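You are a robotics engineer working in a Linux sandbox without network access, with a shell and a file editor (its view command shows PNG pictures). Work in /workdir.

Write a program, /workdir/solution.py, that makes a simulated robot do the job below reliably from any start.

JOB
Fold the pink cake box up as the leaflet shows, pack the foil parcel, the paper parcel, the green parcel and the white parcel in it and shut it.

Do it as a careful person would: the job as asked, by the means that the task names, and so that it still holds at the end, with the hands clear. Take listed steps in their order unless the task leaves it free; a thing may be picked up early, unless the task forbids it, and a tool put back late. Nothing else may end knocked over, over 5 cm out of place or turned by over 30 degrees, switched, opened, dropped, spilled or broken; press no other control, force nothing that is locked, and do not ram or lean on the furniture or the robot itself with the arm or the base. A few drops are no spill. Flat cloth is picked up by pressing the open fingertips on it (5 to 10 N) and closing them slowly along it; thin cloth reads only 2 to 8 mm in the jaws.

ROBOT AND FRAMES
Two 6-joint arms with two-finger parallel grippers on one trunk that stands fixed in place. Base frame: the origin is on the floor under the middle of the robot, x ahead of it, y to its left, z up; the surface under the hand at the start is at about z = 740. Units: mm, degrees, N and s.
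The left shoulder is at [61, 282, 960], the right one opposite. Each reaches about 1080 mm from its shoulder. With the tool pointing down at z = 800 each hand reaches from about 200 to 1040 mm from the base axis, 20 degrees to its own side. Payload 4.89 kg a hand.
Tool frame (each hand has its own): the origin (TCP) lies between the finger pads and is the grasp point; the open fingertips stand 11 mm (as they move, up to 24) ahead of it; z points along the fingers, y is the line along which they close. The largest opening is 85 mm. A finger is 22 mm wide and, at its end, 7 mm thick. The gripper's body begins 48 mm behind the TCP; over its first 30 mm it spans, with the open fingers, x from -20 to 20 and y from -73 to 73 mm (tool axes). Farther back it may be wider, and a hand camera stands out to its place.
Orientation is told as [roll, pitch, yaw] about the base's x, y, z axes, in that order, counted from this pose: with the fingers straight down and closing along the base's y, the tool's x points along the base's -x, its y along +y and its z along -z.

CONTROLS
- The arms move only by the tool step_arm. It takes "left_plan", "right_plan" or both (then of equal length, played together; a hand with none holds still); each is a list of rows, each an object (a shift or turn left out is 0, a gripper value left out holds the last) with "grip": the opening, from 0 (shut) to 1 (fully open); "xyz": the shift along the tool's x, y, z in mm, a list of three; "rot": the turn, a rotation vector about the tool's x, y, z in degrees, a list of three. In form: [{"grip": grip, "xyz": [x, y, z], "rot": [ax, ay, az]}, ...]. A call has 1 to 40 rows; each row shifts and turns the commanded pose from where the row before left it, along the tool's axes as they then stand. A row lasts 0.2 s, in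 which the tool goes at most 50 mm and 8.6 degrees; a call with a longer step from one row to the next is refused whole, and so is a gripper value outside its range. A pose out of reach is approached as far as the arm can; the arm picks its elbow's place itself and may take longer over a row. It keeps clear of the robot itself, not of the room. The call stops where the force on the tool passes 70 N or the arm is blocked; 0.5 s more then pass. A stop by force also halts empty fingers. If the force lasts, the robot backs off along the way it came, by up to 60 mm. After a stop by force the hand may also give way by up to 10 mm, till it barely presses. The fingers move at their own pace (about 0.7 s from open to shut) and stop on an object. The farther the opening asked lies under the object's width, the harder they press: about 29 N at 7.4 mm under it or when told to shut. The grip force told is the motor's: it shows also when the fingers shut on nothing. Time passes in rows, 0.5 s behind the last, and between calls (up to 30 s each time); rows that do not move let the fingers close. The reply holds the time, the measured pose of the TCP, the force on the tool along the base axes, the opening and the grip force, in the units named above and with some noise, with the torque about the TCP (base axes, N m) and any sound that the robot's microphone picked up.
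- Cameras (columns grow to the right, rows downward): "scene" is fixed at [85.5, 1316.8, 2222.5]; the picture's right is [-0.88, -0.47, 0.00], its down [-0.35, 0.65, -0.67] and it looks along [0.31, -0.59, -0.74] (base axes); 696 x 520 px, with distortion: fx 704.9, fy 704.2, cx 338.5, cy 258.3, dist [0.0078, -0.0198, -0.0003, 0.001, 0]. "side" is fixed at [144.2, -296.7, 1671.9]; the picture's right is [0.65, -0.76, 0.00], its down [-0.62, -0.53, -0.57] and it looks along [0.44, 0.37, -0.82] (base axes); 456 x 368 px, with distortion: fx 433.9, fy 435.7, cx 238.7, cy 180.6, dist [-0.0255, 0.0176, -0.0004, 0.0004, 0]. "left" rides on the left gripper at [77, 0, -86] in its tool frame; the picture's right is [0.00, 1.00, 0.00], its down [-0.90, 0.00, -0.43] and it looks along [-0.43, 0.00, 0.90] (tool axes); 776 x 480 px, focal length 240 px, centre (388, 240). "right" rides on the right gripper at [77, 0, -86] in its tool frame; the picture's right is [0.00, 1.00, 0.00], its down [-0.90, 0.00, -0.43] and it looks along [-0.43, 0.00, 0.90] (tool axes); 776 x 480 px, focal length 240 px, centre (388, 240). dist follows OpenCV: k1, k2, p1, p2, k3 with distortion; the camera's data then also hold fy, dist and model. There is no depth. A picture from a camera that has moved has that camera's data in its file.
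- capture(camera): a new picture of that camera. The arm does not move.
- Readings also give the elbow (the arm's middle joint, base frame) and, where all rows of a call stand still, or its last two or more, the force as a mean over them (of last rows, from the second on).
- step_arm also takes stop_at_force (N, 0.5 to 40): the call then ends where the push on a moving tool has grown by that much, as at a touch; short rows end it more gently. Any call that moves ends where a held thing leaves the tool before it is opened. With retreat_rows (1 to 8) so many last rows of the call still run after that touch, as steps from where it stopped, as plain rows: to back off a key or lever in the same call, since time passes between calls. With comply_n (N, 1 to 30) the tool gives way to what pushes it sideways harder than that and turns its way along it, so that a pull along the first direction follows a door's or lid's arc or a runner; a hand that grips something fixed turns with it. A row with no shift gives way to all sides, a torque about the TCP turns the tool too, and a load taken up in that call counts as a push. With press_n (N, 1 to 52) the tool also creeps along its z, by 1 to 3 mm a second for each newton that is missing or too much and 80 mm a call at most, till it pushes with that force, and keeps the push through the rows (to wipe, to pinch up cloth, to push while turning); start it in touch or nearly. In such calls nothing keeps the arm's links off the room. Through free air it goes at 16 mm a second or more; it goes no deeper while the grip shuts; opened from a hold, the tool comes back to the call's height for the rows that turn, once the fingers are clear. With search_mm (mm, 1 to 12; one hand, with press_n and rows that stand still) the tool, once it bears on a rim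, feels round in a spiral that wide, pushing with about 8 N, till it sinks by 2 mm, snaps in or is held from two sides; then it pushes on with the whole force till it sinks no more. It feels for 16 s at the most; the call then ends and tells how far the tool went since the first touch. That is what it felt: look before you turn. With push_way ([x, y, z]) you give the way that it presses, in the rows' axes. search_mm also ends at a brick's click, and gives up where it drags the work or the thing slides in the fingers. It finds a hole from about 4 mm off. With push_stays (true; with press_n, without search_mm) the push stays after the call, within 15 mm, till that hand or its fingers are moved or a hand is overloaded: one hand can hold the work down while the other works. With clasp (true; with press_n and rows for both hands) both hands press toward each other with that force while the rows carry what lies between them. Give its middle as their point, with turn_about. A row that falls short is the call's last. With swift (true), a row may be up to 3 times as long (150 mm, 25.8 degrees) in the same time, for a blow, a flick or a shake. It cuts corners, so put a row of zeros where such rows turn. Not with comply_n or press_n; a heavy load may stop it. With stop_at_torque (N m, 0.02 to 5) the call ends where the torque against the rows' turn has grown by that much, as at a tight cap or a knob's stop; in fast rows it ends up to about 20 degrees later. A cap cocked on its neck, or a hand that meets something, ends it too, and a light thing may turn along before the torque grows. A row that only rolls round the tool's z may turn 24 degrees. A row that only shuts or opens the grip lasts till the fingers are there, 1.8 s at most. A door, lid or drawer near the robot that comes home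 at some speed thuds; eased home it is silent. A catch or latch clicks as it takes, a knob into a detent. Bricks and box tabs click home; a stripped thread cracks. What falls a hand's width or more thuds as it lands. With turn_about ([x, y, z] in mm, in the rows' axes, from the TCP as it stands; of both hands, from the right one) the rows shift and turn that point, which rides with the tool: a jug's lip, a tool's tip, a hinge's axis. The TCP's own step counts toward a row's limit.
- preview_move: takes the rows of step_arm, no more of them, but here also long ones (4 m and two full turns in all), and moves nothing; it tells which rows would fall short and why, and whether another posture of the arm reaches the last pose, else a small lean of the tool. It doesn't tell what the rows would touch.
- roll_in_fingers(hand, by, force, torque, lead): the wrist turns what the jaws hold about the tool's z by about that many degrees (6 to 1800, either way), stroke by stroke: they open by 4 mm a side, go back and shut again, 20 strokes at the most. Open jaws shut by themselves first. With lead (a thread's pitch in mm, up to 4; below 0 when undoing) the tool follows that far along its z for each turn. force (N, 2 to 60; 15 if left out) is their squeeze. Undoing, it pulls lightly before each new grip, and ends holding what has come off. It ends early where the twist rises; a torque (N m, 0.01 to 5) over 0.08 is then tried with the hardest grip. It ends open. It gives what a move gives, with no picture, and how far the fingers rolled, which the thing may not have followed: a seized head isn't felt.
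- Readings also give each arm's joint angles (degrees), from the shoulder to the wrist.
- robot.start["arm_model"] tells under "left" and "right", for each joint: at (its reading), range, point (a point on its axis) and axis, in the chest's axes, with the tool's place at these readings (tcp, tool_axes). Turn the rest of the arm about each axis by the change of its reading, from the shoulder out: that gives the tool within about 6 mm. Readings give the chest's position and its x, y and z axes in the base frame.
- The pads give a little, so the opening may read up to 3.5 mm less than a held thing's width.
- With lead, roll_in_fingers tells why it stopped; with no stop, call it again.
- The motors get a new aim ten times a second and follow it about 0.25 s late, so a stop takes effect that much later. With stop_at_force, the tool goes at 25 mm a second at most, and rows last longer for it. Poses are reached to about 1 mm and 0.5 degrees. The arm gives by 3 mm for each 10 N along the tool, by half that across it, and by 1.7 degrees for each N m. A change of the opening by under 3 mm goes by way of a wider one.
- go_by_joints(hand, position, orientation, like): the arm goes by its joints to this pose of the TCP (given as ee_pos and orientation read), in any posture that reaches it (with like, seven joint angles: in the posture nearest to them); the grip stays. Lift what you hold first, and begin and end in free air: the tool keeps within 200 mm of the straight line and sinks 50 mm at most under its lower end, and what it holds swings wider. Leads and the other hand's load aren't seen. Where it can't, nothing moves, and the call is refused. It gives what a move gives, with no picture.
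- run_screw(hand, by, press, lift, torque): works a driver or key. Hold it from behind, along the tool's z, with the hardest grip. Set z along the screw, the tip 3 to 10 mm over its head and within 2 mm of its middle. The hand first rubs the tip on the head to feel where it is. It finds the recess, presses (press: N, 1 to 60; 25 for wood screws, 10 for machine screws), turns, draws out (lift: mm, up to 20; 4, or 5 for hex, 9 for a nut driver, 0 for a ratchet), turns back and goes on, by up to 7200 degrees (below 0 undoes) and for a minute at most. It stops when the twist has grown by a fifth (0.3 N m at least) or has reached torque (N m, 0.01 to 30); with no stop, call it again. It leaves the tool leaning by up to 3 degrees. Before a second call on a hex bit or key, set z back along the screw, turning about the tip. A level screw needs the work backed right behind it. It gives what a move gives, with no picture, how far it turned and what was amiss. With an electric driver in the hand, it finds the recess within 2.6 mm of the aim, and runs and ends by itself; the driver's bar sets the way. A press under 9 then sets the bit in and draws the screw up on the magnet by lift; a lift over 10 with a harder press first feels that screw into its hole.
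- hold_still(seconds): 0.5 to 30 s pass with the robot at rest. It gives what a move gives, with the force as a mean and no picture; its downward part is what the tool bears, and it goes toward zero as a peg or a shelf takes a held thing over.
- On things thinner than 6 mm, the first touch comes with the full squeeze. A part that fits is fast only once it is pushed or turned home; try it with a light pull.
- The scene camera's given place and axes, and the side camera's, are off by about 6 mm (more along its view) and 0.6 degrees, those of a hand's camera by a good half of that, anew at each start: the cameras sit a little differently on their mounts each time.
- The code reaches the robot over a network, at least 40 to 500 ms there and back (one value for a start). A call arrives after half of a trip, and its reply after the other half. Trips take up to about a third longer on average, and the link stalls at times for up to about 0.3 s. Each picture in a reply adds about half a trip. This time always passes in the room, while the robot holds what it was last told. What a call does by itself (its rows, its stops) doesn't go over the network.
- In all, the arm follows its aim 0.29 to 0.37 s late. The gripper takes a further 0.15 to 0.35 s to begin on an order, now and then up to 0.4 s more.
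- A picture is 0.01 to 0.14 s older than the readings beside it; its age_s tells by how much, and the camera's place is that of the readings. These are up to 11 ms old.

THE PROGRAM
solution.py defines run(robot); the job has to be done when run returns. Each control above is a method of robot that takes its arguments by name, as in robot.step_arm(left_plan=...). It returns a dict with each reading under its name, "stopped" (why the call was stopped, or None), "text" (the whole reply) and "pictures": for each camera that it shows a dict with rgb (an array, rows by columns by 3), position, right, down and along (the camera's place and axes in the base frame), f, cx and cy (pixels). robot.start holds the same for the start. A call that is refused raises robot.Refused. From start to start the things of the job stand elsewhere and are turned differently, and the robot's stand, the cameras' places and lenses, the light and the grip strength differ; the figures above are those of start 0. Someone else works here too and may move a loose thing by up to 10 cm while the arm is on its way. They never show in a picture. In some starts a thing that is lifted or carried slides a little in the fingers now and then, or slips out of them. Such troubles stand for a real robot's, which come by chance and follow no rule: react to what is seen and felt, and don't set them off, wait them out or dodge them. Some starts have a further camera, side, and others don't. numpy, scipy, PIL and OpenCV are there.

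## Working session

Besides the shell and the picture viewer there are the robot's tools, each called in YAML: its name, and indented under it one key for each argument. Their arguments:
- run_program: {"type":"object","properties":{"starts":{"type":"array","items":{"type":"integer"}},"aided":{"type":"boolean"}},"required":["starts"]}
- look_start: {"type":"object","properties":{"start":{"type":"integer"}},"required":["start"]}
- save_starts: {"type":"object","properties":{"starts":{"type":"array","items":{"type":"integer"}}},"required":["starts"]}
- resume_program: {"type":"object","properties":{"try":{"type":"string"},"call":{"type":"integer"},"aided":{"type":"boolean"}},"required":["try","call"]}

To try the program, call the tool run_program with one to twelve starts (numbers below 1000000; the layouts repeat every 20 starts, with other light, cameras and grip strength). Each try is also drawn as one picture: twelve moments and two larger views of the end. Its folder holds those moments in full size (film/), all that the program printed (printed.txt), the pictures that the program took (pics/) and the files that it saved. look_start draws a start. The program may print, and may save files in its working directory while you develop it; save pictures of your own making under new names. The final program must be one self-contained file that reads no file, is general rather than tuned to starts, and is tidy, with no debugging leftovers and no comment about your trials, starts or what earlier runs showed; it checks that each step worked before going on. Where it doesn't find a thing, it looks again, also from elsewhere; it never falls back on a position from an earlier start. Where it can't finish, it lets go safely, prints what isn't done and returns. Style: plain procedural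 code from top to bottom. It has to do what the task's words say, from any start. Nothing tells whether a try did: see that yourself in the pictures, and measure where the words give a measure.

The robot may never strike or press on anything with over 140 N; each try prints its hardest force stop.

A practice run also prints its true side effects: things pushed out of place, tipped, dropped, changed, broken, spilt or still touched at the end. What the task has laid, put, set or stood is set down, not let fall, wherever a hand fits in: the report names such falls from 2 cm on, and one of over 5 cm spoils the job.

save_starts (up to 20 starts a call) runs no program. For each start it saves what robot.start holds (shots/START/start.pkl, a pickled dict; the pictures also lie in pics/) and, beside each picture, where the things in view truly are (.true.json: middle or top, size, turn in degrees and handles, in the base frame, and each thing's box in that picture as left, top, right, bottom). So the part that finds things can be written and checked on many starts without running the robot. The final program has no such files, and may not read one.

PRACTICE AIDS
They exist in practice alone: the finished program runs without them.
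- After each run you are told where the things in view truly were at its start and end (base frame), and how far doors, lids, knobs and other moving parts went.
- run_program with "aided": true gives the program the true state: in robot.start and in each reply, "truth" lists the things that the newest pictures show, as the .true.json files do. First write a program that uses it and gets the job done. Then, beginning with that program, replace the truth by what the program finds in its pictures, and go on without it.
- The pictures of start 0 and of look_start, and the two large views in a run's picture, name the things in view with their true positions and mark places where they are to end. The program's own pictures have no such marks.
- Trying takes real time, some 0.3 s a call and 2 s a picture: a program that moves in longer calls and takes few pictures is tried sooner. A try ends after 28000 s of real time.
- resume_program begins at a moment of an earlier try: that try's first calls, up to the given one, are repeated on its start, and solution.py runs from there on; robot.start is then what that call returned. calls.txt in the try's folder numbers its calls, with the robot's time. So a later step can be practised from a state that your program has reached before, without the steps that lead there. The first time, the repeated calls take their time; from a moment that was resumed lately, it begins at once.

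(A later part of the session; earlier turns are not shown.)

run_program:
  starts: [100,112,174,178,101,106]
  aided: true

```text
start 100: the program ran to its end; ended at 1644 s after 506 calls; force stops 0; side effects: cb paper was dropped, not set down; paper parcel was let fall 5 cm into its place; picture: runs/064_start100/film.png
truly, at the start (base frame, mm): pink cake box middle [616.0, 230.0, 741.0], turned -99.0 degrees; foil parcel middle [575.0, -91.0, 754.0], turned 163.0 degrees; pink cake box inside top [620.0, 230.0, 742.0], turned -99.0 degrees; paper parcel middle [559.0, -150.0, 754.0], turned 162.0 degrees; green parcel middle [542.0, -210.0, 754.0], turned 161.0 degrees; white parcel middle [526.0, -270.0, 754.0], turned 160.0 degrees; pink cake box front wall middle [519.0, 245.0, 741.0], turned to 0.0 degrees (shut 90.0, open 0.0); pink cake box right front ear middle [500.0, 113.0, 741.0], turned to -0.0 degrees (shut 90.0, open 0.0); pink cake box right outer wall middle [595.0, 94.0, 741.0], turned to 0.0 degrees (shut 90.0, open 0.0); pink cake box left front ear middle [541.0, 376.0, 741.0], turned to -0.0 degrees (shut 90.0, open 0.0); pink cake box right wall top middle [590.0, 60.0, 741.0], turned to 0.0 degrees (shut 90.0, open 0.0); pink cake box left outer wall middle [637.0, 367.0, 741.0], turned to 0.0 degrees (shut 90.0, open 0.0); pink cake box back wall middle [713.0, 215.0, 741.0], turned to -0.0 degrees (shut 90.0, open 0.0); pink cake box right inner wall middle [585.0, 26.0, 741.0], turned to 0.0 degrees (shut 90.0, open 0.0); serving tray middle [550.0, -180.0, 745.0], turned 162.0 degrees; pink cake box right back ear middle [691.0, 84.0, 741.0], turned to 0.0 degrees (shut 90.0, open 0.0)
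truly, at the end (base frame, mm): pink cake box middle [469.0, 159.0, 741.0], turned -79.0 degrees; foil parcel middle [460.0, 230.0, 752.0], turned -167.0 degrees; pink cake box inside top [473.0, 160.0, 742.0], turned -79.0 degrees; paper parcel middle [489.0, 91.0, 752.0], turned -170.0 degrees; green parcel middle [465.0, 193.0, 752.0], turned -167.0 degrees; white parcel middle [477.0, 142.0, 752.0], turned -169.0 degrees; serving tray middle [550.0, -180.0, 745.0], turned 162.0 degrees; pink cake box right wall top middle [490.0, 57.0, 805.0], turned to 86.2 degrees (shut 90.0, open 0.0); pink cake box right front ear middle [451.0, 50.0, 774.0], turned to 89.6 degrees (shut 90.0, open 0.0); pink cake box right lid wing middle [487.0, 63.0, 778.0], turned to 89.1 degrees (shut 90.0, open 0.0); pink cake box right outer wall middle [490.0, 55.0, 773.0], turned to 89.6 degrees (shut 90.0, open 0.0); pink cake box right inner wall middle [489.0, 60.0, 774.0], turned to 93.2 degrees (shut 90.0, open 0.0); pink cake box right back ear middle [525.0, 65.0, 771.0], turned to 89.6 degrees (shut 90.0, open 0.0); pink cake box lid middle [469.0, 159.0, 803.0], turned to 90.6 degrees (shut 90.0, open 0.0)
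truly, parts that move: pink cake box front wall turns from 90 (shut) to 0 (open) degrees: 0 at the start, 0 to 149.2 on the way, 84.9 at the end; pink cake box right front ear turns from 90 (shut) to 0 (open) degrees: -0 at the start, -19.9 to 142 on the way, 89.6 at the end; pink cake box right outer wall turns from 90 (shut) to 0 (open) degrees: 0 at the start, -0.3 to 90.4 on the way, 89.6 at the end; pink cake box left front ear turns from 90 (shut) to 0 (open) degrees: -0 at the start, -19.9 to 140.6 on the way, 89.6 at the end; pink cake box right wall top turns from 90 (shut) to 0 (open) degrees: 0 at the start, -0.6 to 91.6 on the way, 86.2 at the end; pink cake box left outer wall turns from 90 (shut) to 0 (open) degrees: 0 at the start, -0.2 to 90.4 on the way, 89.6 at the end; pink cake box back wall turns from 90 (shut) to 0 (open) degrees: -0 at the start, -0.1 to 156.8 on the way, 91.2 at the end; pink cake box right inner wall turns from 90 (shut) to 0 (open) degrees: 0 at the start, 0 to 123.9 on the way, 93.2 at the end
The box is folded, packed and shut.

start 112: the program ran to its end; ended at 1744 s after 533 calls; force stops 0; side effects: cb paper was dropped, not set down; paper parcel was let fall 9 cm into its place; picture: runs/064_start112/film.png
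truly, at the start (base frame, mm): pink cake box middle [512.0, 260.0, 741.0], turned -121.0 degrees; foil parcel middle [760.0, -189.0, 754.0], turned 54.0 degrees; pink cake box inside top [515.0, 258.0, 742.0], turned -121.0 degrees; paper parcel middle [708.0, -154.0, 754.0], turned 53.0 degrees; green parcel middle [657.0, -120.0, 754.0], turned 52.0 degrees; white parcel middle [606.0, -85.0, 754.0], turned 51.0 degrees; serving tray middle [683.0, -137.0, 745.0], turned 53.0 degrees; pink cake box back wall middle [596.0, 210.0, 741.0], turned to -0.0 degrees (shut 90.0, open 0.0); pink cake box left back ear middle [662.0, 326.0, 741.0], turned to 0.0 degrees (shut 90.0, open 0.0); pink cake box left outer wall middle [582.0, 379.0, 741.0], turned to 0.0 degrees (shut 90.0, open 0.0); pink cake box lid middle [679.0, 161.0, 741.0], turned to 0.0 degrees (shut 90.0, open 0.0); pink cake box left lid wing middle [743.0, 265.0, 741.0], turned to 0.0 degrees (shut 90.0, open 0.0); pink cake box right lid wing middle [619.0, 55.0, 741.0], turned to 0.0 degrees (shut 90.0, open 0.0); pink cake box left wall top middle [599.0, 409.0, 741.0], turned to 0.0 degrees (shut 90.0, open 0.0); pink cake box left inner wall middle [617.0, 438.0, 741.0], turned to 0.0 degrees (shut 90.0, open 0.0); pink cake box front wall middle [428.0, 310.0, 741.0], turned to 0.0 degrees (shut 90.0, open 0.0)
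truly, at the end (base frame, mm): pink cake box middle [455.0, 156.0, 741.0], turned -79.0 degrees; pink cake box inside top [459.0, 157.0, 742.0], turned -79.0 degrees; green parcel middle [450.0, 192.0, 752.0], turned 12.0 degrees; white parcel middle [463.0, 140.0, 752.0], turned 12.0 degrees; pink cake box right wall top middle [475.0, 54.0, 805.0], turned to 81.9 degrees (shut 90.0, open 0.0); pink cake box right front ear middle [436.0, 47.0, 774.0], turned to 89.6 degrees (shut 90.0, open 0.0); pink cake box right lid wing middle [472.0, 60.0, 778.0], turned to 89.1 degrees (shut 90.0, open 0.0); pink cake box right outer wall middle [475.0, 52.0, 773.0], turned to 89.6 degrees (shut 90.0, open 0.0); pink cake box right inner wall middle [474.0, 57.0, 774.0], turned to 97.4 degrees (shut 90.0, open 0.0); pink cake box right back ear middle [510.0, 61.0, 771.0], turned to 89.6 degrees (shut 90.0, open 0.0); serving tray middle [683.0, -137.0, 745.0], turned 53.0 degrees; red tea towel middle [458.0, -452.0, 758.0], its own corners [[450.0, -553.0, 741.0], [399.0, -439.0, 743.0], [418.0, -353.0, 745.0], [564.0, -444.0, 741.0]], 21% lying open; pink cake box lid middle [455.0, 156.0, 803.0], turned to 90.6 degrees (shut 90.0, open 0.0)
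truly, parts that move: pink cake box back wall turns from 90 (shut) to 0 (open) degrees: -0 at the start, -0.1 to 155.5 on the way, 91.2 at the end; pink cake box left back ear turns from 90 (shut) to 0 (open) degrees: 0 at the start, -27.3 to 138.5 on the way, 89.6 at the end; pink cake box left outer wall turns from 90 (shut) to 0 (open) degrees: 0 at the start, -0.1 to 90.4 on the way, 89.6 at the end; pink cake box lid turns from 90 (shut) to 0 (open) degrees: 0 at the start, -54 to 90.6 on the way, 90.6 at the end; pink cake box left lid wing turns from 90 (shut) to 0 (open) degrees: 0 at the start, 0 to 144.7 on the way, 89.1 at the end; pink cake box right lid wing turns from 90 (shut) to 0 (open) degrees: 0 at the start, 0 to 145.8 on the way, 89.1 at the end; pink cake box left wall top turns from 90 (shut) to 0 (open) degrees: 0 at the start, -0.7 to 88.8 on the way, 84.1 at the end; pink cake box left inner wall turns from 90 (shut) to 0 (open) degrees: 0 at the start, 0 to 130.9 on the way, 95.1 at the end
While trying to pack the foil parcel: the right hand was stopped: stopped in row 8 (right hand): the held thing left the tool; the commanded pose is now the measured one
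The box is folded, packed and shut.

start 174: the program ran to its end; ended at 1923 s after 615 calls; force stops 0; side effects: cb foil was dropped, not set down; cb paper was dropped, not set down; foil parcel was let fall 5 cm into its place; paper parcel was let fall 5 cm into its place; picture: runs/064_start174/film.png
truly, at the start (base frame, mm): pink cake box middle [470.0, 261.0, 741.0], turned -108.0 degrees; foil parcel middle [626.0, -141.0, 754.0], turned 112.0 degrees; pink cake box inside top [474.0, 260.0, 742.0], turned -108.0 degrees; paper parcel middle [570.0, -166.0, 754.0], turned 111.0 degrees; green parcel middle [513.0, -191.0, 754.0], turned 110.0 degrees; white parcel middle [456.0, -216.0, 754.0], turned 109.0 degrees; pink cake box back wall middle [563.0, 231.0, 741.0], turned to -0.0 degrees (shut 90.0, open 0.0); pink cake box left back ear middle [603.0, 358.0, 741.0], turned to 0.0 degrees (shut 90.0, open 0.0); pink cake box left lid wing middle [695.0, 316.0, 741.0], turned to 0.0 degrees (shut 90.0, open 0.0); pink cake box lid middle [655.0, 201.0, 741.0], turned to 0.0 degrees (shut 90.0, open 0.0); serving tray middle [541.0, -178.0, 745.0], turned 111.0 degrees; pink cake box left outer wall middle [513.0, 392.0, 741.0], turned to 0.0 degrees (shut 90.0, open 0.0); pink cake box left wall top middle [524.0, 425.0, 741.0], turned to 0.0 degrees (shut 90.0, open 0.0); pink cake box left inner wall middle [534.0, 457.0, 741.0], turned to 0.0 degrees (shut 90.0, open 0.0); pink cake box tuck flap middle [744.0, 171.0, 741.0], turned to -0.0 degrees (shut 90.0, open 0.0); pink cake box right back ear middle [520.0, 105.0, 741.0], turned to 0.0 degrees (shut 90.0, open 0.0)
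truly, at the end (base frame, mm): pink cake box middle [466.0, 157.0, 741.0], turned -78.0 degrees; foil parcel middle [466.0, 85.0, 752.0], turned -1.0 degrees; pink cake box inside top [470.0, 158.0, 742.0], turned -78.0 degrees; paper parcel middle [467.0, 84.0, 773.0], turned -2.0 degrees; green parcel middle [462.0, 191.0, 752.0], turned 13.0 degrees; white parcel middle [455.0, 226.0, 752.0], turned 14.0 degrees; pink cake box right lid wing middle [573.0, 80.0, 874.0], turned to 90.3 degrees (shut 90.0, open 0.0); serving tray middle [541.0, -178.0, 745.0], turned 111.0 degrees; pink cake box right wall top middle [487.0, 55.0, 805.0], turned to 84.1 degrees (shut 90.0, open 0.0); cake box leaflet middle [723.0, 651.0, 873.0], turned -78.0 degrees; pink cake box right front ear middle [448.0, 47.0, 774.0], turned to 89.5 degrees (shut 90.0, open 0.0); pink cake box right outer wall middle [487.0, 53.0, 773.0], turned to 89.6 degrees (shut 90.0, open 0.0); pink cake box right inner wall middle [486.0, 58.0, 774.0], turned to 95.2 degrees (shut 90.0, open 0.0); pink cake box right back ear middle [525.0, 63.0, 774.0], turned to 89.6 degrees (shut 90.0, open 0.0); pink cake box tuck flap middle [599.0, 184.0, 938.0], turned to 55.0 degrees (shut 90.0, open 0.0); red tea towel middle [358.0, -452.0, 758.0], its own corners [[350.0, -553.0, 741.0], [299.0, -440.0, 743.0], [318.0, -353.0, 745.0], [464.0, -444.0, 741.0]], 21% lying open
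truly, parts that move: pink cake box back wall turns from 90 (shut) to 0 (open) degrees: -0 at the start, -0.1 to 157 on the way, 85.5 at the end; pink cake box left back ear turns from 90 (shut) to 0 (open) degrees: 0 at the start, -30.8 to 140 on the way, 89.6 at the end; pink cake box left lid wing turns from 90 (shut) to 0 (open) degrees: 0 at the start, 0 to 149.3 on the way, 89 at the end; pink cake box lid turns from 90 (shut) to 0 (open) degrees: 0 at the start, -56.1 to 1.1 on the way, -30.7 at the end; pink cake box left outer wall turns from 90 (shut) to 0 (open) degrees: 0 at the start, -0.1 to 90.4 on the way, 89.6 at the end; pink cake box left wall top turns from 90 (shut) to 0 (open) degrees: 0 at the start, -0.6 to 90.4 on the way, 86.3 at the end; pink cake box left inner wall turns from 90 (shut) to 0 (open) degrees: 0 at the start, 0 to 130.6 on the way, 93 at the end; pink cake box tuck flap turns from 90 (shut) to 0 (open) degrees: -0 at the start, -22.2 to 115.2 on the way, 55 at the end
While trying to pack the paper parcel: the parcel came down on something
While trying to pack the paper parcel: the parcel came down on something
While trying to pack the white parcel: the white parcel was not found
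While trying to pack the white parcel: the white parcel was not found
While trying to pack the white parcel: the white parcel was not found
While trying to pack the white parcel: the white parcel was not found
While trying to pack the white parcel: the white parcel was not found
While trying to pack the white parcel: the white parcel was not found
Not done, nor what follows it: pack the white parcel

start 178: the program ran to its end; ended at 1642 s after 503 calls; force stops 0; side effects: cb paper was dropped, not set down; paper parcel was let fall 9 cm into its place; picture: runs/064_start178/film.png
truly, at the start (base frame, mm): pink cake box middle [545.0, 197.0, 741.0], turned 0.0 degrees; foil parcel middle [434.0, -179.0, 754.0], turned -87.0 degrees; pink cake box inside top [545.0, 201.0, 742.0], turned 0.0 degrees; paper parcel middle [496.0, -174.0, 754.0], turned -88.0 degrees; green parcel middle [558.0, -169.0, 754.0], turned -89.0 degrees; white parcel middle [620.0, -164.0, 754.0], turned -90.0 degrees; serving tray middle [527.0, -172.0, 745.0], turned -88.0 degrees; pink cake box right back ear middle [679.0, 292.0, 741.0], turned to 0.0 degrees (shut 90.0, open 0.0); pink cake box right outer wall middle [683.0, 196.0, 741.0], turned to 0.0 degrees (shut 90.0, open 0.0); pink cake box right wall top middle [718.0, 196.0, 741.0], turned to 0.0 degrees (shut 90.0, open 0.0); pink cake box right inner wall middle [751.0, 196.0, 741.0], turned to 0.0 degrees (shut 90.0, open 0.0); pink cake box right lid wing middle [668.0, 393.0, 741.0], turned to 0.0 degrees (shut 90.0, open 0.0); pink cake box back wall middle [546.0, 295.0, 741.0], turned to -0.0 degrees (shut 90.0, open 0.0); pink cake box lid middle [546.0, 391.0, 741.0], turned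 to 0.0 degrees (shut 90.0, open 0.0); blue dish cloth middle [640.0, -498.0, 759.0], its own corners [[735.0, -559.0, 743.0], [688.0, -467.0, 742.0], [603.0, -407.0, 741.0], [598.0, -608.0, 742.0]], 26% lying open; pink cake box right front ear middle [678.0, 99.0, 741.0], turned to -0.0 degrees (shut 90.0, open 0.0)
truly, at the end (base frame, mm): pink cake box middle [453.0, 149.0, 741.0], turned -79.0 degrees; foil parcel middle [444.0, 222.0, 752.0], turned -168.0 degrees; pink cake box inside top [457.0, 150.0, 742.0], turned -79.0 degrees; paper parcel middle [471.0, 77.0, 752.0], turned -170.0 degrees; green parcel middle [452.0, 186.0, 752.0], turned -169.0 degrees; white parcel middle [461.0, 132.0, 752.0], turned -169.0 degrees; serving tray middle [527.0, -172.0, 745.0], turned -88.0 degrees; pink cake box right wall top middle [472.0, 47.0, 805.0], turned to 86.0 degrees (shut 90.0, open 0.0); pink cake box right front ear middle [434.0, 40.0, 774.0], turned to 89.6 degrees (shut 90.0, open 0.0); pink cake box right lid wing middle [469.0, 53.0, 778.0], turned to 89.1 degrees (shut 90.0, open 0.0); pink cake box right outer wall middle [473.0, 45.0, 773.0], turned to 89.6 degrees (shut 90.0, open 0.0); pink cake box right inner wall middle [472.0, 50.0, 774.0], turned to 93.4 degrees (shut 90.0, open 0.0); pink cake box right back ear middle [507.0, 54.0, 771.0], turned to 89.6 degrees (shut 90.0, open 0.0); cake box leaflet middle [760.0, 593.0, 873.0], turned -77.0 degrees; pink cake box lid middle [453.0, 149.0, 803.0], turned to 90.6 degrees (shut 90.0, open 0.0)
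truly, parts that move: pink cake box right back ear turns from 90 (shut) to 0 (open) degrees: 0 at the start, -47.1 to 140.1 on the way, 89.6 at the end; pink cake box right outer wall turns from 90 (shut) to 0 (open) degrees: 0 at the start, -0.5 to 90.4 on the way, 89.6 at the end; pink cake box right wall top turns from 90 (shut) to 0 (open) degrees: 0 at the start, -0.5 to 91.4 on the way, 86 at the end; pink cake box right inner wall turns from 90 (shut) to 0 (open) degrees: 0 at the start, 0 to 124.8 on the way, 93.4 at the end; pink cake box right lid wing turns from 90 (shut) to 0 (open) degrees: 0 at the start, 0 to 147 on the way, 89.1 at the end; pink cake box back wall turns from 90 (shut) to 0 (open) degrees: -0 at the start, -0.1 to 154.6 on the way, 91.2 at the end; pink cake box lid turns from 90 (shut) to 0 (open) degrees: 0 at the start, -53.9 to 90.6 on the way, 90.6 at the end; pink cake box right front ear turns from 90 (shut) to 0 (open) degrees: -0 at the start, -18.4 to 141.2 on the way, 89.6 at the end
The box is folded, packed and shut.

start 101: the program ran to its end; ended at 1554 s after 498 calls; force stops 0; side effects: cb paper was dropped, not set down; paper parcel was let fall 7 cm into its place; picture: runs/064_start101/film.png
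truly, at the start (base frame, mm): pink cake box middle [466.0, 247.0, 741.0], turned -35.0 degrees; foil parcel middle [748.0, -115.0, 754.0], turned 95.0 degrees; pink cake box inside top [468.0, 251.0, 742.0], turned -35.0 degrees; paper parcel middle [687.0, -122.0, 754.0], turned 94.0 degrees; green parcel middle [625.0, -129.0, 754.0], turned 93.0 degrees; white parcel middle [564.0, -136.0, 754.0], turned 92.0 degrees; serving tray middle [656.0, -125.0, 745.0], turned 94.0 degrees; pink cake box back wall middle [523.0, 327.0, 741.0], turned to -0.0 degrees (shut 90.0, open 0.0); pink cake box right outer wall middle [579.0, 167.0, 741.0], turned to 0.0 degrees (shut 90.0, open 0.0); pink cake box front wall middle [409.0, 168.0, 741.0], turned to 0.0 degrees (shut 90.0, open 0.0); pink cake box right back ear middle [631.0, 249.0, 741.0], turned to 0.0 degrees (shut 90.0, open 0.0); pink cake box right wall top middle [606.0, 147.0, 741.0], turned to 0.0 degrees (shut 90.0, open 0.0); pink cake box right front ear middle [518.0, 91.0, 741.0], turned to -0.0 degrees (shut 90.0, open 0.0); pink cake box left outer wall middle [354.0, 327.0, 741.0], turned to 0.0 degrees (shut 90.0, open 0.0); pink cake box right inner wall middle [634.0, 128.0, 741.0], turned to 0.0 degrees (shut 90.0, open 0.0); pink cake box lid middle [579.0, 406.0, 741.0], turned to 0.0 degrees (shut 90.0, open 0.0)
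truly, at the end (base frame, mm): pink cake box middle [452.0, 158.0, 741.0], turned -79.0 degrees; foil parcel middle [442.0, 229.0, 752.0], turned 13.0 degrees; pink cake box inside top [456.0, 159.0, 742.0], turned -79.0 degrees; paper parcel middle [470.0, 85.0, 752.0], turned 10.0 degrees; green parcel middle [448.0, 194.0, 752.0], turned 13.0 degrees; white parcel middle [460.0, 141.0, 752.0], turned 12.0 degrees; pink cake box right wall top middle [472.0, 56.0, 805.0], turned to 82.3 degrees (shut 90.0, open 0.0); pink cake box right front ear middle [433.0, 49.0, 774.0], turned to 89.6 degrees (shut 90.0, open 0.0); pink cake box right outer wall middle [472.0, 54.0, 773.0], turned to 89.6 degrees (shut 90.0, open 0.0); pink cake box right lid wing middle [469.0, 62.0, 778.0], turned to 90.3 degrees (shut 90.0, open 0.0); pink cake box right inner wall middle [471.0, 59.0, 774.0], turned to 97.0 degrees (shut 90.0, open 0.0); pink cake box right back ear middle [507.0, 63.0, 771.0], turned to 89.6 degrees (shut 90.0, open 0.0); serving tray middle [656.0, -125.0, 745.0], turned 94.0 degrees
truly, parts that move: pink cake box back wall turns from 90 (shut) to 0 (open) degrees: -0 at the start, -0.1 to 155.6 on the way, 91.2 at the end; pink cake box right outer wall turns from 90 (shut) to 0 (open) degrees: 0 at the start, -0.1 to 90.4 on the way, 89.6 at the end; pink cake box front wall turns from 90 (shut) to 0 (open) degrees: 0 at the start, 0 to 149 on the way, 84.7 at the end; pink cake box right back ear turns from 90 (shut) to 0 (open) degrees: 0 at the start, -50.9 to 139.5 on the way, 89.6 at the end; pink cake box right wall top turns from 90 (shut) to 0 (open) degrees: 0 at the start, -0.6 to 87.6 on the way, 82.3 at the end; pink cake box right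 front ear turns from 90 (shut) to 0 (open) degrees: -0 at the start, -19.6 to 142.2 on the way, 89.6 at the end; pink cake box left outer wall turns from 90 (shut) to 0 (open) degrees: 0 at the start, -0.1 to 90.4 on the way, 89.6 at the end; pink cake box right inner wall turns from 90 (shut) to 0 (open) degrees: 0 at the start, 0 to 126.8 on the way, 97 at the end
The box is folded, packed and shut.

start 106: the program ran to its end; ended at 1486 s after 512 calls; force stops 0; side effects: cb paper was dropped, not set down; paper parcel was let fall 8 cm into its place; picture: runs/064_start106/film.png
truly, at the start (base frame, mm): pink cake box middle [550.0, 264.0, 741.0], turned -74.0 degrees; foil parcel middle [712.0, -103.0, 754.0], turned 132.0 degrees; pink cake box inside top [554.0, 265.0, 742.0], turned -74.0 degrees; paper parcel middle [668.0, -146.0, 754.0], turned 131.0 degrees; green parcel middle [623.0, -189.0, 754.0], turned 130.0 degrees; white parcel middle [578.0, -232.0, 754.0], turned 129.0 degrees; pink cake box right outer wall middle [589.0, 132.0, 741.0], turned to 0.0 degrees (shut 90.0, open 0.0); pink cake box back wall middle [645.0, 291.0, 741.0], turned to -0.0 degrees (shut 90.0, open 0.0); pink cake box right back ear middle [680.0, 163.0, 741.0], turned to 0.0 degrees (shut 90.0, open 0.0); pink cake box right wall top middle [599.0, 99.0, 741.0], turned to 0.0 degrees (shut 90.0, open 0.0); pink cake box front wall middle [457.0, 237.0, 741.0], turned to 0.0 degrees (shut 90.0, open 0.0); pink cake box right front ear middle [495.0, 109.0, 741.0], turned to -0.0 degrees (shut 90.0, open 0.0); pink cake box right inner wall middle [608.0, 66.0, 741.0], turned to 0.0 degrees (shut 90.0, open 0.0); serving tray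 middle [645.0, -167.0, 745.0], turned 131.0 degrees; pink cake box lid middle [738.0, 319.0, 741.0], turned to 0.0 degrees (shut 90.0, open 0.0); pink cake box right lid wing middle [774.0, 202.0, 741.0], turned to 0.0 degrees (shut 90.0, open 0.0)
truly, at the end (base frame, mm): pink cake box middle [462.0, 152.0, 741.0], turned -79.0 degrees; foil parcel middle [452.0, 221.0, 752.0], turned -168.0 degrees; pink cake box inside top [466.0, 153.0, 742.0], turned -79.0 degrees; paper parcel middle [480.0, 81.0, 752.0], turned -170.0 degrees; green parcel middle [459.0, 186.0, 752.0], turned -168.0 degrees; white parcel middle [469.0, 135.0, 752.0], turned -169.0 degrees; pink cake box right wall top middle [482.0, 50.0, 805.0], turned to 82.0 degrees (shut 90.0, open 0.0); pink cake box right front ear middle [443.0, 43.0, 774.0], turned to 89.6 degrees (shut 90.0, open 0.0); pink cake box right lid wing middle [479.0, 56.0, 778.0], turned to 89.1 degrees (shut 90.0, open 0.0); pink cake box right outer wall middle [482.0, 48.0, 773.0], turned to 89.6 degrees (shut 90.0, open 0.0); pink cake box right inner wall middle [481.0, 53.0, 774.0], turned to 97.3 degrees (shut 90.0, open 0.0); serving tray middle [645.0, -167.0, 745.0], turned 131.0 degrees; pink cake box right back ear middle [517.0, 57.0, 771.0], turned to 89.6 degrees (shut 90.0, open 0.0)
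truly, parts that move: pink cake box right outer wall turns from 90 (shut) to 0 (open) degrees: 0 at the start, -0.8 to 90.3 on the way, 89.6 at the end; pink cake box back wall turns from 90 (shut) to 0 (open) degrees: -0 at the start, -0.1 to 156.5 on the way, 91.2 at the end; pink cake box right back ear turns from 90 (shut) to 0 (open) degrees: 0 at the start, -54.4 to 138.8 on the way, 89.6 at the end; pink cake box right wall top turns from 90 (shut) to 0 (open) degrees: 0 at the start, -0.6 to 88.4 on the way, 82 at the end; pink cake box front wall turns from 90 (shut) to 0 (open) degrees: 0 at the start, 0 to 149.2 on the way, 84.7 at the end; pink cake box right front ear turns from 90 (shut) to 0 (open) degrees: -0 at the start, -20.1 to 142.1 on the way, 89.6 at the end; pink cake box right inner wall turns from 90 (shut) to 0 (open) degrees: 0 at the start, 0 to 124.5 on the way, 97.3 at the end; pink cake box lid turns from 90 (shut) to 0 (open) degrees: 0 at the start, -54.3 to 90.6 on the way, 90.6 at the end
The box is folded, packed and shut.
```

```bash
cd /workdir; for r in runs/064_*; do echo "== $r"; grep -E "CASE|STOWED|PRINT Not" $r/log.txt | cut -c1-170 | uniq | tr '\n' '|' | sed 's/doneTrue at//g;s/CASE //g'; echo; grep -E "== look" $r/log.txt | tail -1 | cut -c1-150; done; echo; grep -A24 "CASE paper" runs/064_start106/log.txt | cut -c1-150; echo; grep -A45 "CASE foil" runs/064_start174/log.txt | cut -c1-170
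```

```text
== runs/064_start100
foil open-68  [-13. -46.  12.] yaw3 tilt180|STOWED foil|paper open-71  [-13. -63.  12.] yaw-4 tilt180|STOWED paper|STOWED green|STOWED white|
506 == look [470.6 156.5  11.3] err[ 1.1 -2.5  0. ] LID=90/91 share0.98 cpu3.2 
== runs/064_start101
foil open-68  [-14. -66.  12.] yaw2 tilt0|STOWED foil|paper open-75  [-11. -60.  12.] yaw-0 tilt0|STOWED paper|STOWED green|STOWED white|
498 == look [453.  156.8  11.2] err[ 1.6 -1.1 -0.1] LID=90/91 LWT=90/85 RWT=90/82 RIW=90/97 share0.98 cpu3.5 
== runs/064_start106
foil open-72  [-17. -42.  12.] yaw3 tilt180|STOWED foil|paper open-73  [-12. -57.  12.] yaw-0 tilt0|STOWED paper|STOWED green|STOWED white|
512 == look [464.4 150.4  10.8] err[ 2.  -1.9 -0. ] LID=90/91 RWT=90/82 RIW=90/97 RW=93/89 share0.98 cpu3.8 
== runs/064_start112
foil open-71  [-12. -69.  12.] yaw2 tilt0|STOWED foil|paper open-70  [-12. -38.  12.] yaw-1 tilt180|STOWED paper|STOWED green|STOWED white|
533 == look [455.9 155.2  11.1] err[ 1.3 -1.1  0.1] LID=90/91 LWT=90/84 RWT=90/82 RIW=90/97 share0.97 cpu3.4 
== runs/064_start174
foil open-63  [-16. -47.  12.] yaw1 tilt180|STOWED foil|paper open-71  [-13. -55.  33.] yaw0 tilt0|STOWED paper|STOWED green|PRINT Not done, nor what follows it: pack the white parcel|
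612 == look [466.3 155.3  11.8] err[ 0.1 -1.6  0.5] LID=-30/-31 RWT=90/84 RIW=90/95 RW=95/90 share0.96 cpu0.9 
== runs/064_start178
foil open-76  [-14. -45.  12.] yaw2 tilt180|STOWED foil|paper open-65  [-10. -49.  12.] yaw1 tilt0|STOWED paper|STOWED green|STOWED white|
503 == look [454.1 146.2  10.5] err[ 0.9 -2.8 -0.1] LID=90/91 share0.98 cpu2.6 

CASE paper open-73 doneTrue at [-12. -57.  12.] yaw-0 tilt0
#22 call 380 t1127 s1150 pack the paper parcel 1mm0.2 1mm0.3
  act
382    parcels foil:[0.1 0.4]0 c0.93 paper:[-0.2 -0.5]1 c0.82
383 r[-12 -45 120] F[1 1 0] 
384    parcels paper:[-0.3  1.6]-0 c0.68
385 r[-12 -52  48] F[-1 -1  0] w51.4 
386 r[-12 -55  12] F[-1  1  0] w51.4 
387 r[-12 -55   8] F[ 0 -1  0] w38.3 box[475 157 741  11]
389 r[-12 -52  45] F[1 0 0] w38.3 p[-12 -51  49]-0
390 r[  3 -35  39] F[-1  0  0] w38.3 p[  3 -35  43]-0
391 r[  4 -35  12] F[-1  0  0] w38.3 TOUCH p[  4 -35  16]-0
392 r[  4 -35  12] F[0 0 1] w42.4 p[  4 -36  12]-0
393 r[  4 -34 120] F[0 0 0] w42.4 
394 r[  4 -34 199] F[ 0  0 -1] w42.4 
399 == look [475.  155.   10.9] err[-0.2 -1.9  0.2] LID=-30/-30 RWT=90/83 RIW=90/96 RW=93/88 share0.95 cpu1.3 
401    parcels foil:[1.5 0.1]-0 c0.96 paper:[1.5 0.8]1 c0.81
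STOWED paper
#23 call 401 t1163 s1199 make room in the box 1mm0.2 1mm0.2
  act
402 r[ 6 -1 36] F[0 0 0] 
403 r[ 6 -1  6] F[-1  1  0] 
404 r[6 1 6] F[0 0 0] w76.7 f[ 4 72 12]1 p[  4 -70  12]-1
405 r[  6   1 139] F[ 0 -1 -1] w67.9 
411 == look [475.1 154.8  10.9] err[-0.1 -2.   0.1] LID=-29/-30 RWT=90/83 RIW=90/96 RW=93/88 share0.95 cpu1.4 

CASE foil open-63 doneTrue at [-16. -47.  12.] yaw1 tilt180
#20 call 342 t1083 s1176 pack the foil parcel 1mm0.1 1mm0.2
  act
344    parcels unknown:at[460.2 106.6  13.6] c0.85
346    parcels white:[1.1 1. ]0 c1.00 paper:[1.1 1. ]-0 c1.00 green:[1.2 1. ]-0 c1.00
347 r[ -84 -359  120] F[ 0  0 -1] 
348    parcels white:[-1.   0.3]-0 c1.00 green:[-0.9 -0.1]-0 c0.98 paper:[-0.7 -0. ]0 c0.94
350    parcels white:[-0.4  0.9]-0 c1.00 paper:[-0.1  0.9]-0 c1.00 green:[0.1 0.8]-0 c1.00
351 r[ -89 -359  122] F[-1  0  1] 
352    parcels white:[-1.1  0.5]-0 c1.00 green:[-0.9  0.1]-0 c0.98 paper:[-0.5  0. ]0 c0.96
353 r[ -88 -360   48] F[0 0 0] w51.1 
354 r[ -88 -361   11] F[-1  0  0] w51.1 
355 r[ -88 -361    8] F[-1  0  0] w33.8 
357 r[ -87 -360   45] F[ 1  0 -1] w33.8 w[ -87 -360   51]-83
358 r[ 0 35 38] F[ 0  0 -1] w33.8 w[ 0 35 43]0
359 r[ 4 36  6] F[1 0 0] w33.8 TOUCH w[ 3 36 12]0
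360 r[ 4 36  7] F[ 0  0 -1] w38.2 
361 r[  3  35 120] F[-1 -1  0] w38.2 
362 r[  3  35 200] F[ 0 -1  1] w38.2 
367 == look [466.4 155.2  11.9] err[ 0.2 -1.7  0.5] LID=-30/-31 RWT=90/84 RIW=90/95 RW=95/90 share0.97 cpu1.1 
369    parcels white:[1.5 1.1]-0 c0.98 foil:[2.4 1.6]1 c0.92
STOWED foil
#21 call 369 t1134 s1247 drop the paper parcel 0mm0.1 1mm0.1
  act
371    parcels paper:[1.1 1. ]-0 c1.00 green:[1.2 1.2]-0 c1.00 unknown:at[ 545.1 -413.1   54.1] c0.65 unknown:at[ 606.4 -425.4  167.1] c0.50
372 r[  36 -335  121] F[0 0 0] 
373    parcels paper:[-1.3  0.1]-0 c0.99 green:[ 1.7 -1.9]-0 c0.88
374 r[  35 -334   47] F[ 0 -1  0] w51.0 
375 r[  35 -335   10] F[-1  0  0] w51.0 
376 r[  35 -335    8] F[0 1 0] w35.8 
TAKEN paper
378 r[  35 -335   46] F[ 0  0 -1] w35.8 p[  34 -335   53]-81
379 r[ -12 -130   95] F[-1  1  0] w35.8 p[ -12 -130  102]0
380 r[-13  20  97] F[-1  0  0] w47.0 p[-13 -55  33]0
381 r[-13  18 177] F[0 0 1] w47.0 
386 == look [466.3 155.2  11.9] err[ 0.1 -1.7  0.6] LID=-30/-31 RWT=90/84 RIW=90/95 RW=95/90 share0.96 cpu1.2 
388    parcels white:[1.4 1.1]-0 c0.98 unknown:at[452.5  91.9  12.7] c0.68
CASE paper open-71 doneTrue at [-13. -55.  33.] yaw0 tilt0
#22 call 388 t1168 s1296 pack the paper parcel 1mm0.1 1mm0.2
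  act
390    parcels green:[1.2 1.1]-0 c1.00 unknown:at[ 543.3 -411.    58.7] c0.65 unknown:at[ 617.3 -433.8  143.1] c0.60
392    parcels green:[-0.1  0.6]-0 c1.00
394    parcels white:[0.3 1.7]-1 c0.94 paper:[-0.2  1.8]-1 c0.93
395 r[-13 -43 124] F[0 0 0] 
396    parcels paper:[0.6 1.9]-1 c0.76 TOP
397 r[-11 -54  71] F[ 0  0 -1] w51.3 
```

```bash
cd /workdir && ls src && wc -l src/* && cat mk && grep -n "def hover_over" -A70 src/*.py | head -150
```

```text
a_base.py
b_move.py
c_see.py
d_room.py
e_look.py
f_fold.py
g_pack.py
h_run.py
  123 src/a_base.py
  211 src/b_move.py
  115 src/c_see.py
   69 src/d_room.py
   80 src/e_look.py
  399 src/f_fold.py
  311 src/g_pack.py
  123 src/h_run.py
 1431 total
#!/usr/bin/env python3
"""mk final | mk [truth] [stop=K] [from=RUN:K]"""
import sys, glob, pickle, base64, zlib
src = ''.join(open(f).read() for f in sorted(glob.glob('/workdir/src/*.py')))
A = dict((a.split('=') + [''])[:2] for a in sys.argv[1:])
if 'final' not in A:
    resume, n = None, 0
    if 'from' in A:
        run, k = A['from'].split(':'); f = open(glob.glob(f'/workdir/runs/{run}*/states.pkl')[0], 'rb')
        while True:
            kk, n, what, state, T = pickle.load(f)
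            if kk == int(k): break
        resume = (kk, base64.b64encode(zlib.compress(pickle.dumps((state, T)))).decode()); print('resume at call', n, what)
    src += f"\n\nFROM, USE_TRUTH, STOP = {n}, {'truth' in A}, {A.get('stop')}\nRESUME = {resume!r}\n" + open('/workdir/dev/hook.py').read()
open('/workdir/solution.py', 'w').write(src)
src/g_pack.py:147:def hover_over(name, stowed):
src/g_pack.py-148-    """Finds a parcel, and holds the open hand over it till a close picture shows it lying there.
src/g_pack.py-149-
src/g_pack.py-150-    Foil and white paper can pass for each other, from afar above all; the foil parcel is stowed on the left."""
src/g_pack.py-151-    def find(view, middle, span, names, below=None):
src/g_pack.py-152-        parcels = find_parcels(view, middle, span, close=bool(below))
src/g_pack.py-153-        for parcel in parcels:
src/g_pack.py-154-            if below and parcel.name == 'unknown' and apart(parcel, below) < 15:
src/g_pack.py-155-                parcel.name = below.name
src/g_pack.py-156-        loose = [parcel for parcel in parcels if all(np.linalg.norm((spot_in_box(parcel) - spot)[:2]) > 15 for spot in stowed if spot[1] > 0)]
src/g_pack.py-157-        return sorted((parcel for parcel in loose if parcel.name in names), key=lambda parcel: 0.1 * (parcel.name != name) - parcel.merit)
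src/g_pack.py-158-
src/g_pack.py-159-    def close_look(parcel, names):
src/g_pack.py-160-        for _ in range(3):
src/g_pack.py-161-            reach('right', over_parcel(parcel, 110, 85), 200)
src/g_pack.py-162-            seen = min(find(snap('right'), parcel.place, 120, names, parcel), key=lambda seen: apart(seen, parcel), default=None)
src/g_pack.py-163-            if not seen or apart(seen, parcel) < 15 and seen.merit > 0.65:
src/g_pack.py-164-                return seen
src/g_pack.py-165-            parcel = seen
src/g_pack.py-166-
src/g_pack.py-167-    alike = [name, ALIKE.get(name)]
src/g_pack.py-168-    lookouts = [(530, -150, 0), (560, -260, 90), (400, -200, 0), (640, -120, 0)]
src/g_pack.py-169-    lookouts.insert(0 if len(S.packed) > len(stowed) else 2, (*on_table(S.place, (0, -70, 0))[:2], 90))
src/g_pack.py-170-    for count, (x, y, yaw) in enumerate(lookouts):
src/g_pack.py-171-        view = view_from('right', x, y, 400, yaw)
src/g_pack.py-172-        for parcel in find(view, to_plane(view, vec(388, 165)[None], TABLE)[0], 270, alike)[:3]:
src/g_pack.py-173-            parcel = close_look(parcel, [name] if name == 'foil' and count < 2 else alike)
src/g_pack.py-174-            if parcel:
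src/g_pack.py-175-                return parcel
src/g_pack.py-176-    raise Trouble(f'the {name} parcel was not found')
src/g_pack.py-177-
src/g_pack.py-178-
src/g_pack.py-179-def holds(parcel):
src/g_pack.py-180-    return -3 < opening_of('right') - parcel.size[1] < 5
src/g_pack.py-181-
src/g_pack.py-182-
src/g_pack.py-183-def is_centred(parcel):
src/g_pack.py-184-    """Whether the jaws hold the parcel by its middle: its outline shows no better farther along its length."""
src/g_pack.py-185-    view, shifts = snap('right'), np.arange(-46, 47, 2)
src/g_pack.py-186-    contrasts = np.array([outline_contrast(view, parcel.place + lengthwise(parcel) * shift, parcel.size, 6) for shift in shifts])
src/g_pack.py-187-    return contrasts[abs(shifts) <= 8].max() > contrasts.max() - 0.07
src/g_pack.py-188-
src/g_pack.py-189-
src/g_pack.py-190-def lower_to(lowest):
src/g_pack.py-191-    """Tells whether the parcel in the jaws came all the way down."""
src/g_pack.py-192-    move('right', [lowest], speed=1.5, stop_at_force=3, carrying=True)
src/g_pack.py-193-    return tip_of('right')[2] < 20
src/g_pack.py-194-
src/g_pack.py-195-
src/g_pack.py-196-def release(opening):
src/g_pack.py-197-    """Opens the jaws and draws them out, slowly while they are between parcels."""
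src/g_pack.py-198-    grip('right', opening)
src/g_pack.py-199-    move('right', [lifted(S.aim['right'], height) for height in (34, 38, 42, 46, 50, 140)], speed=20)
src/g_pack.py-200-
src/g_pack.py-201-
src/g_pack.py-202-def shove(parcel, toward):
src/g_pack.py-203-    """A shut finger pushes a parcel lengthwise, the way nearer to a direction, as far as the tray's rim. Tells which way."""
src/g_pack.py-204-    def behind(distance, height):
src/g_pack.py-205-        position, axes, _ = over_parcel(parcel, height + 2)
src/g_pack.py-206-        return position - way * distance, axes, 0
src/g_pack.py-207-
src/g_pack.py-208-    way = lengthwise(parcel) * np.copysign(1, lengthwise(parcel) @ toward)
src/g_pack.py-209-    reach('right', behind(65, 55), 140, speed=25)
src/g_pack.py-210-    if not move('right', [behind(65, 14)], speed=5, stop_at_force=4):
src/g_pack.py-211-        move('right', [behind(22, 14)], speed=3, stop_at_force=2)
src/g_pack.py-212-    move('right', [lifted(S.aim['right'], 140)], speed=20)
src/g_pack.py-213-    return way
src/g_pack.py-214-
src/g_pack.py-215-
src/g_pack.py-216-def make_way(parcel):
src/g_pack.py-217-    """Pushes a parcel and the neighbour that lies in the fingers' way past each other."""
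```

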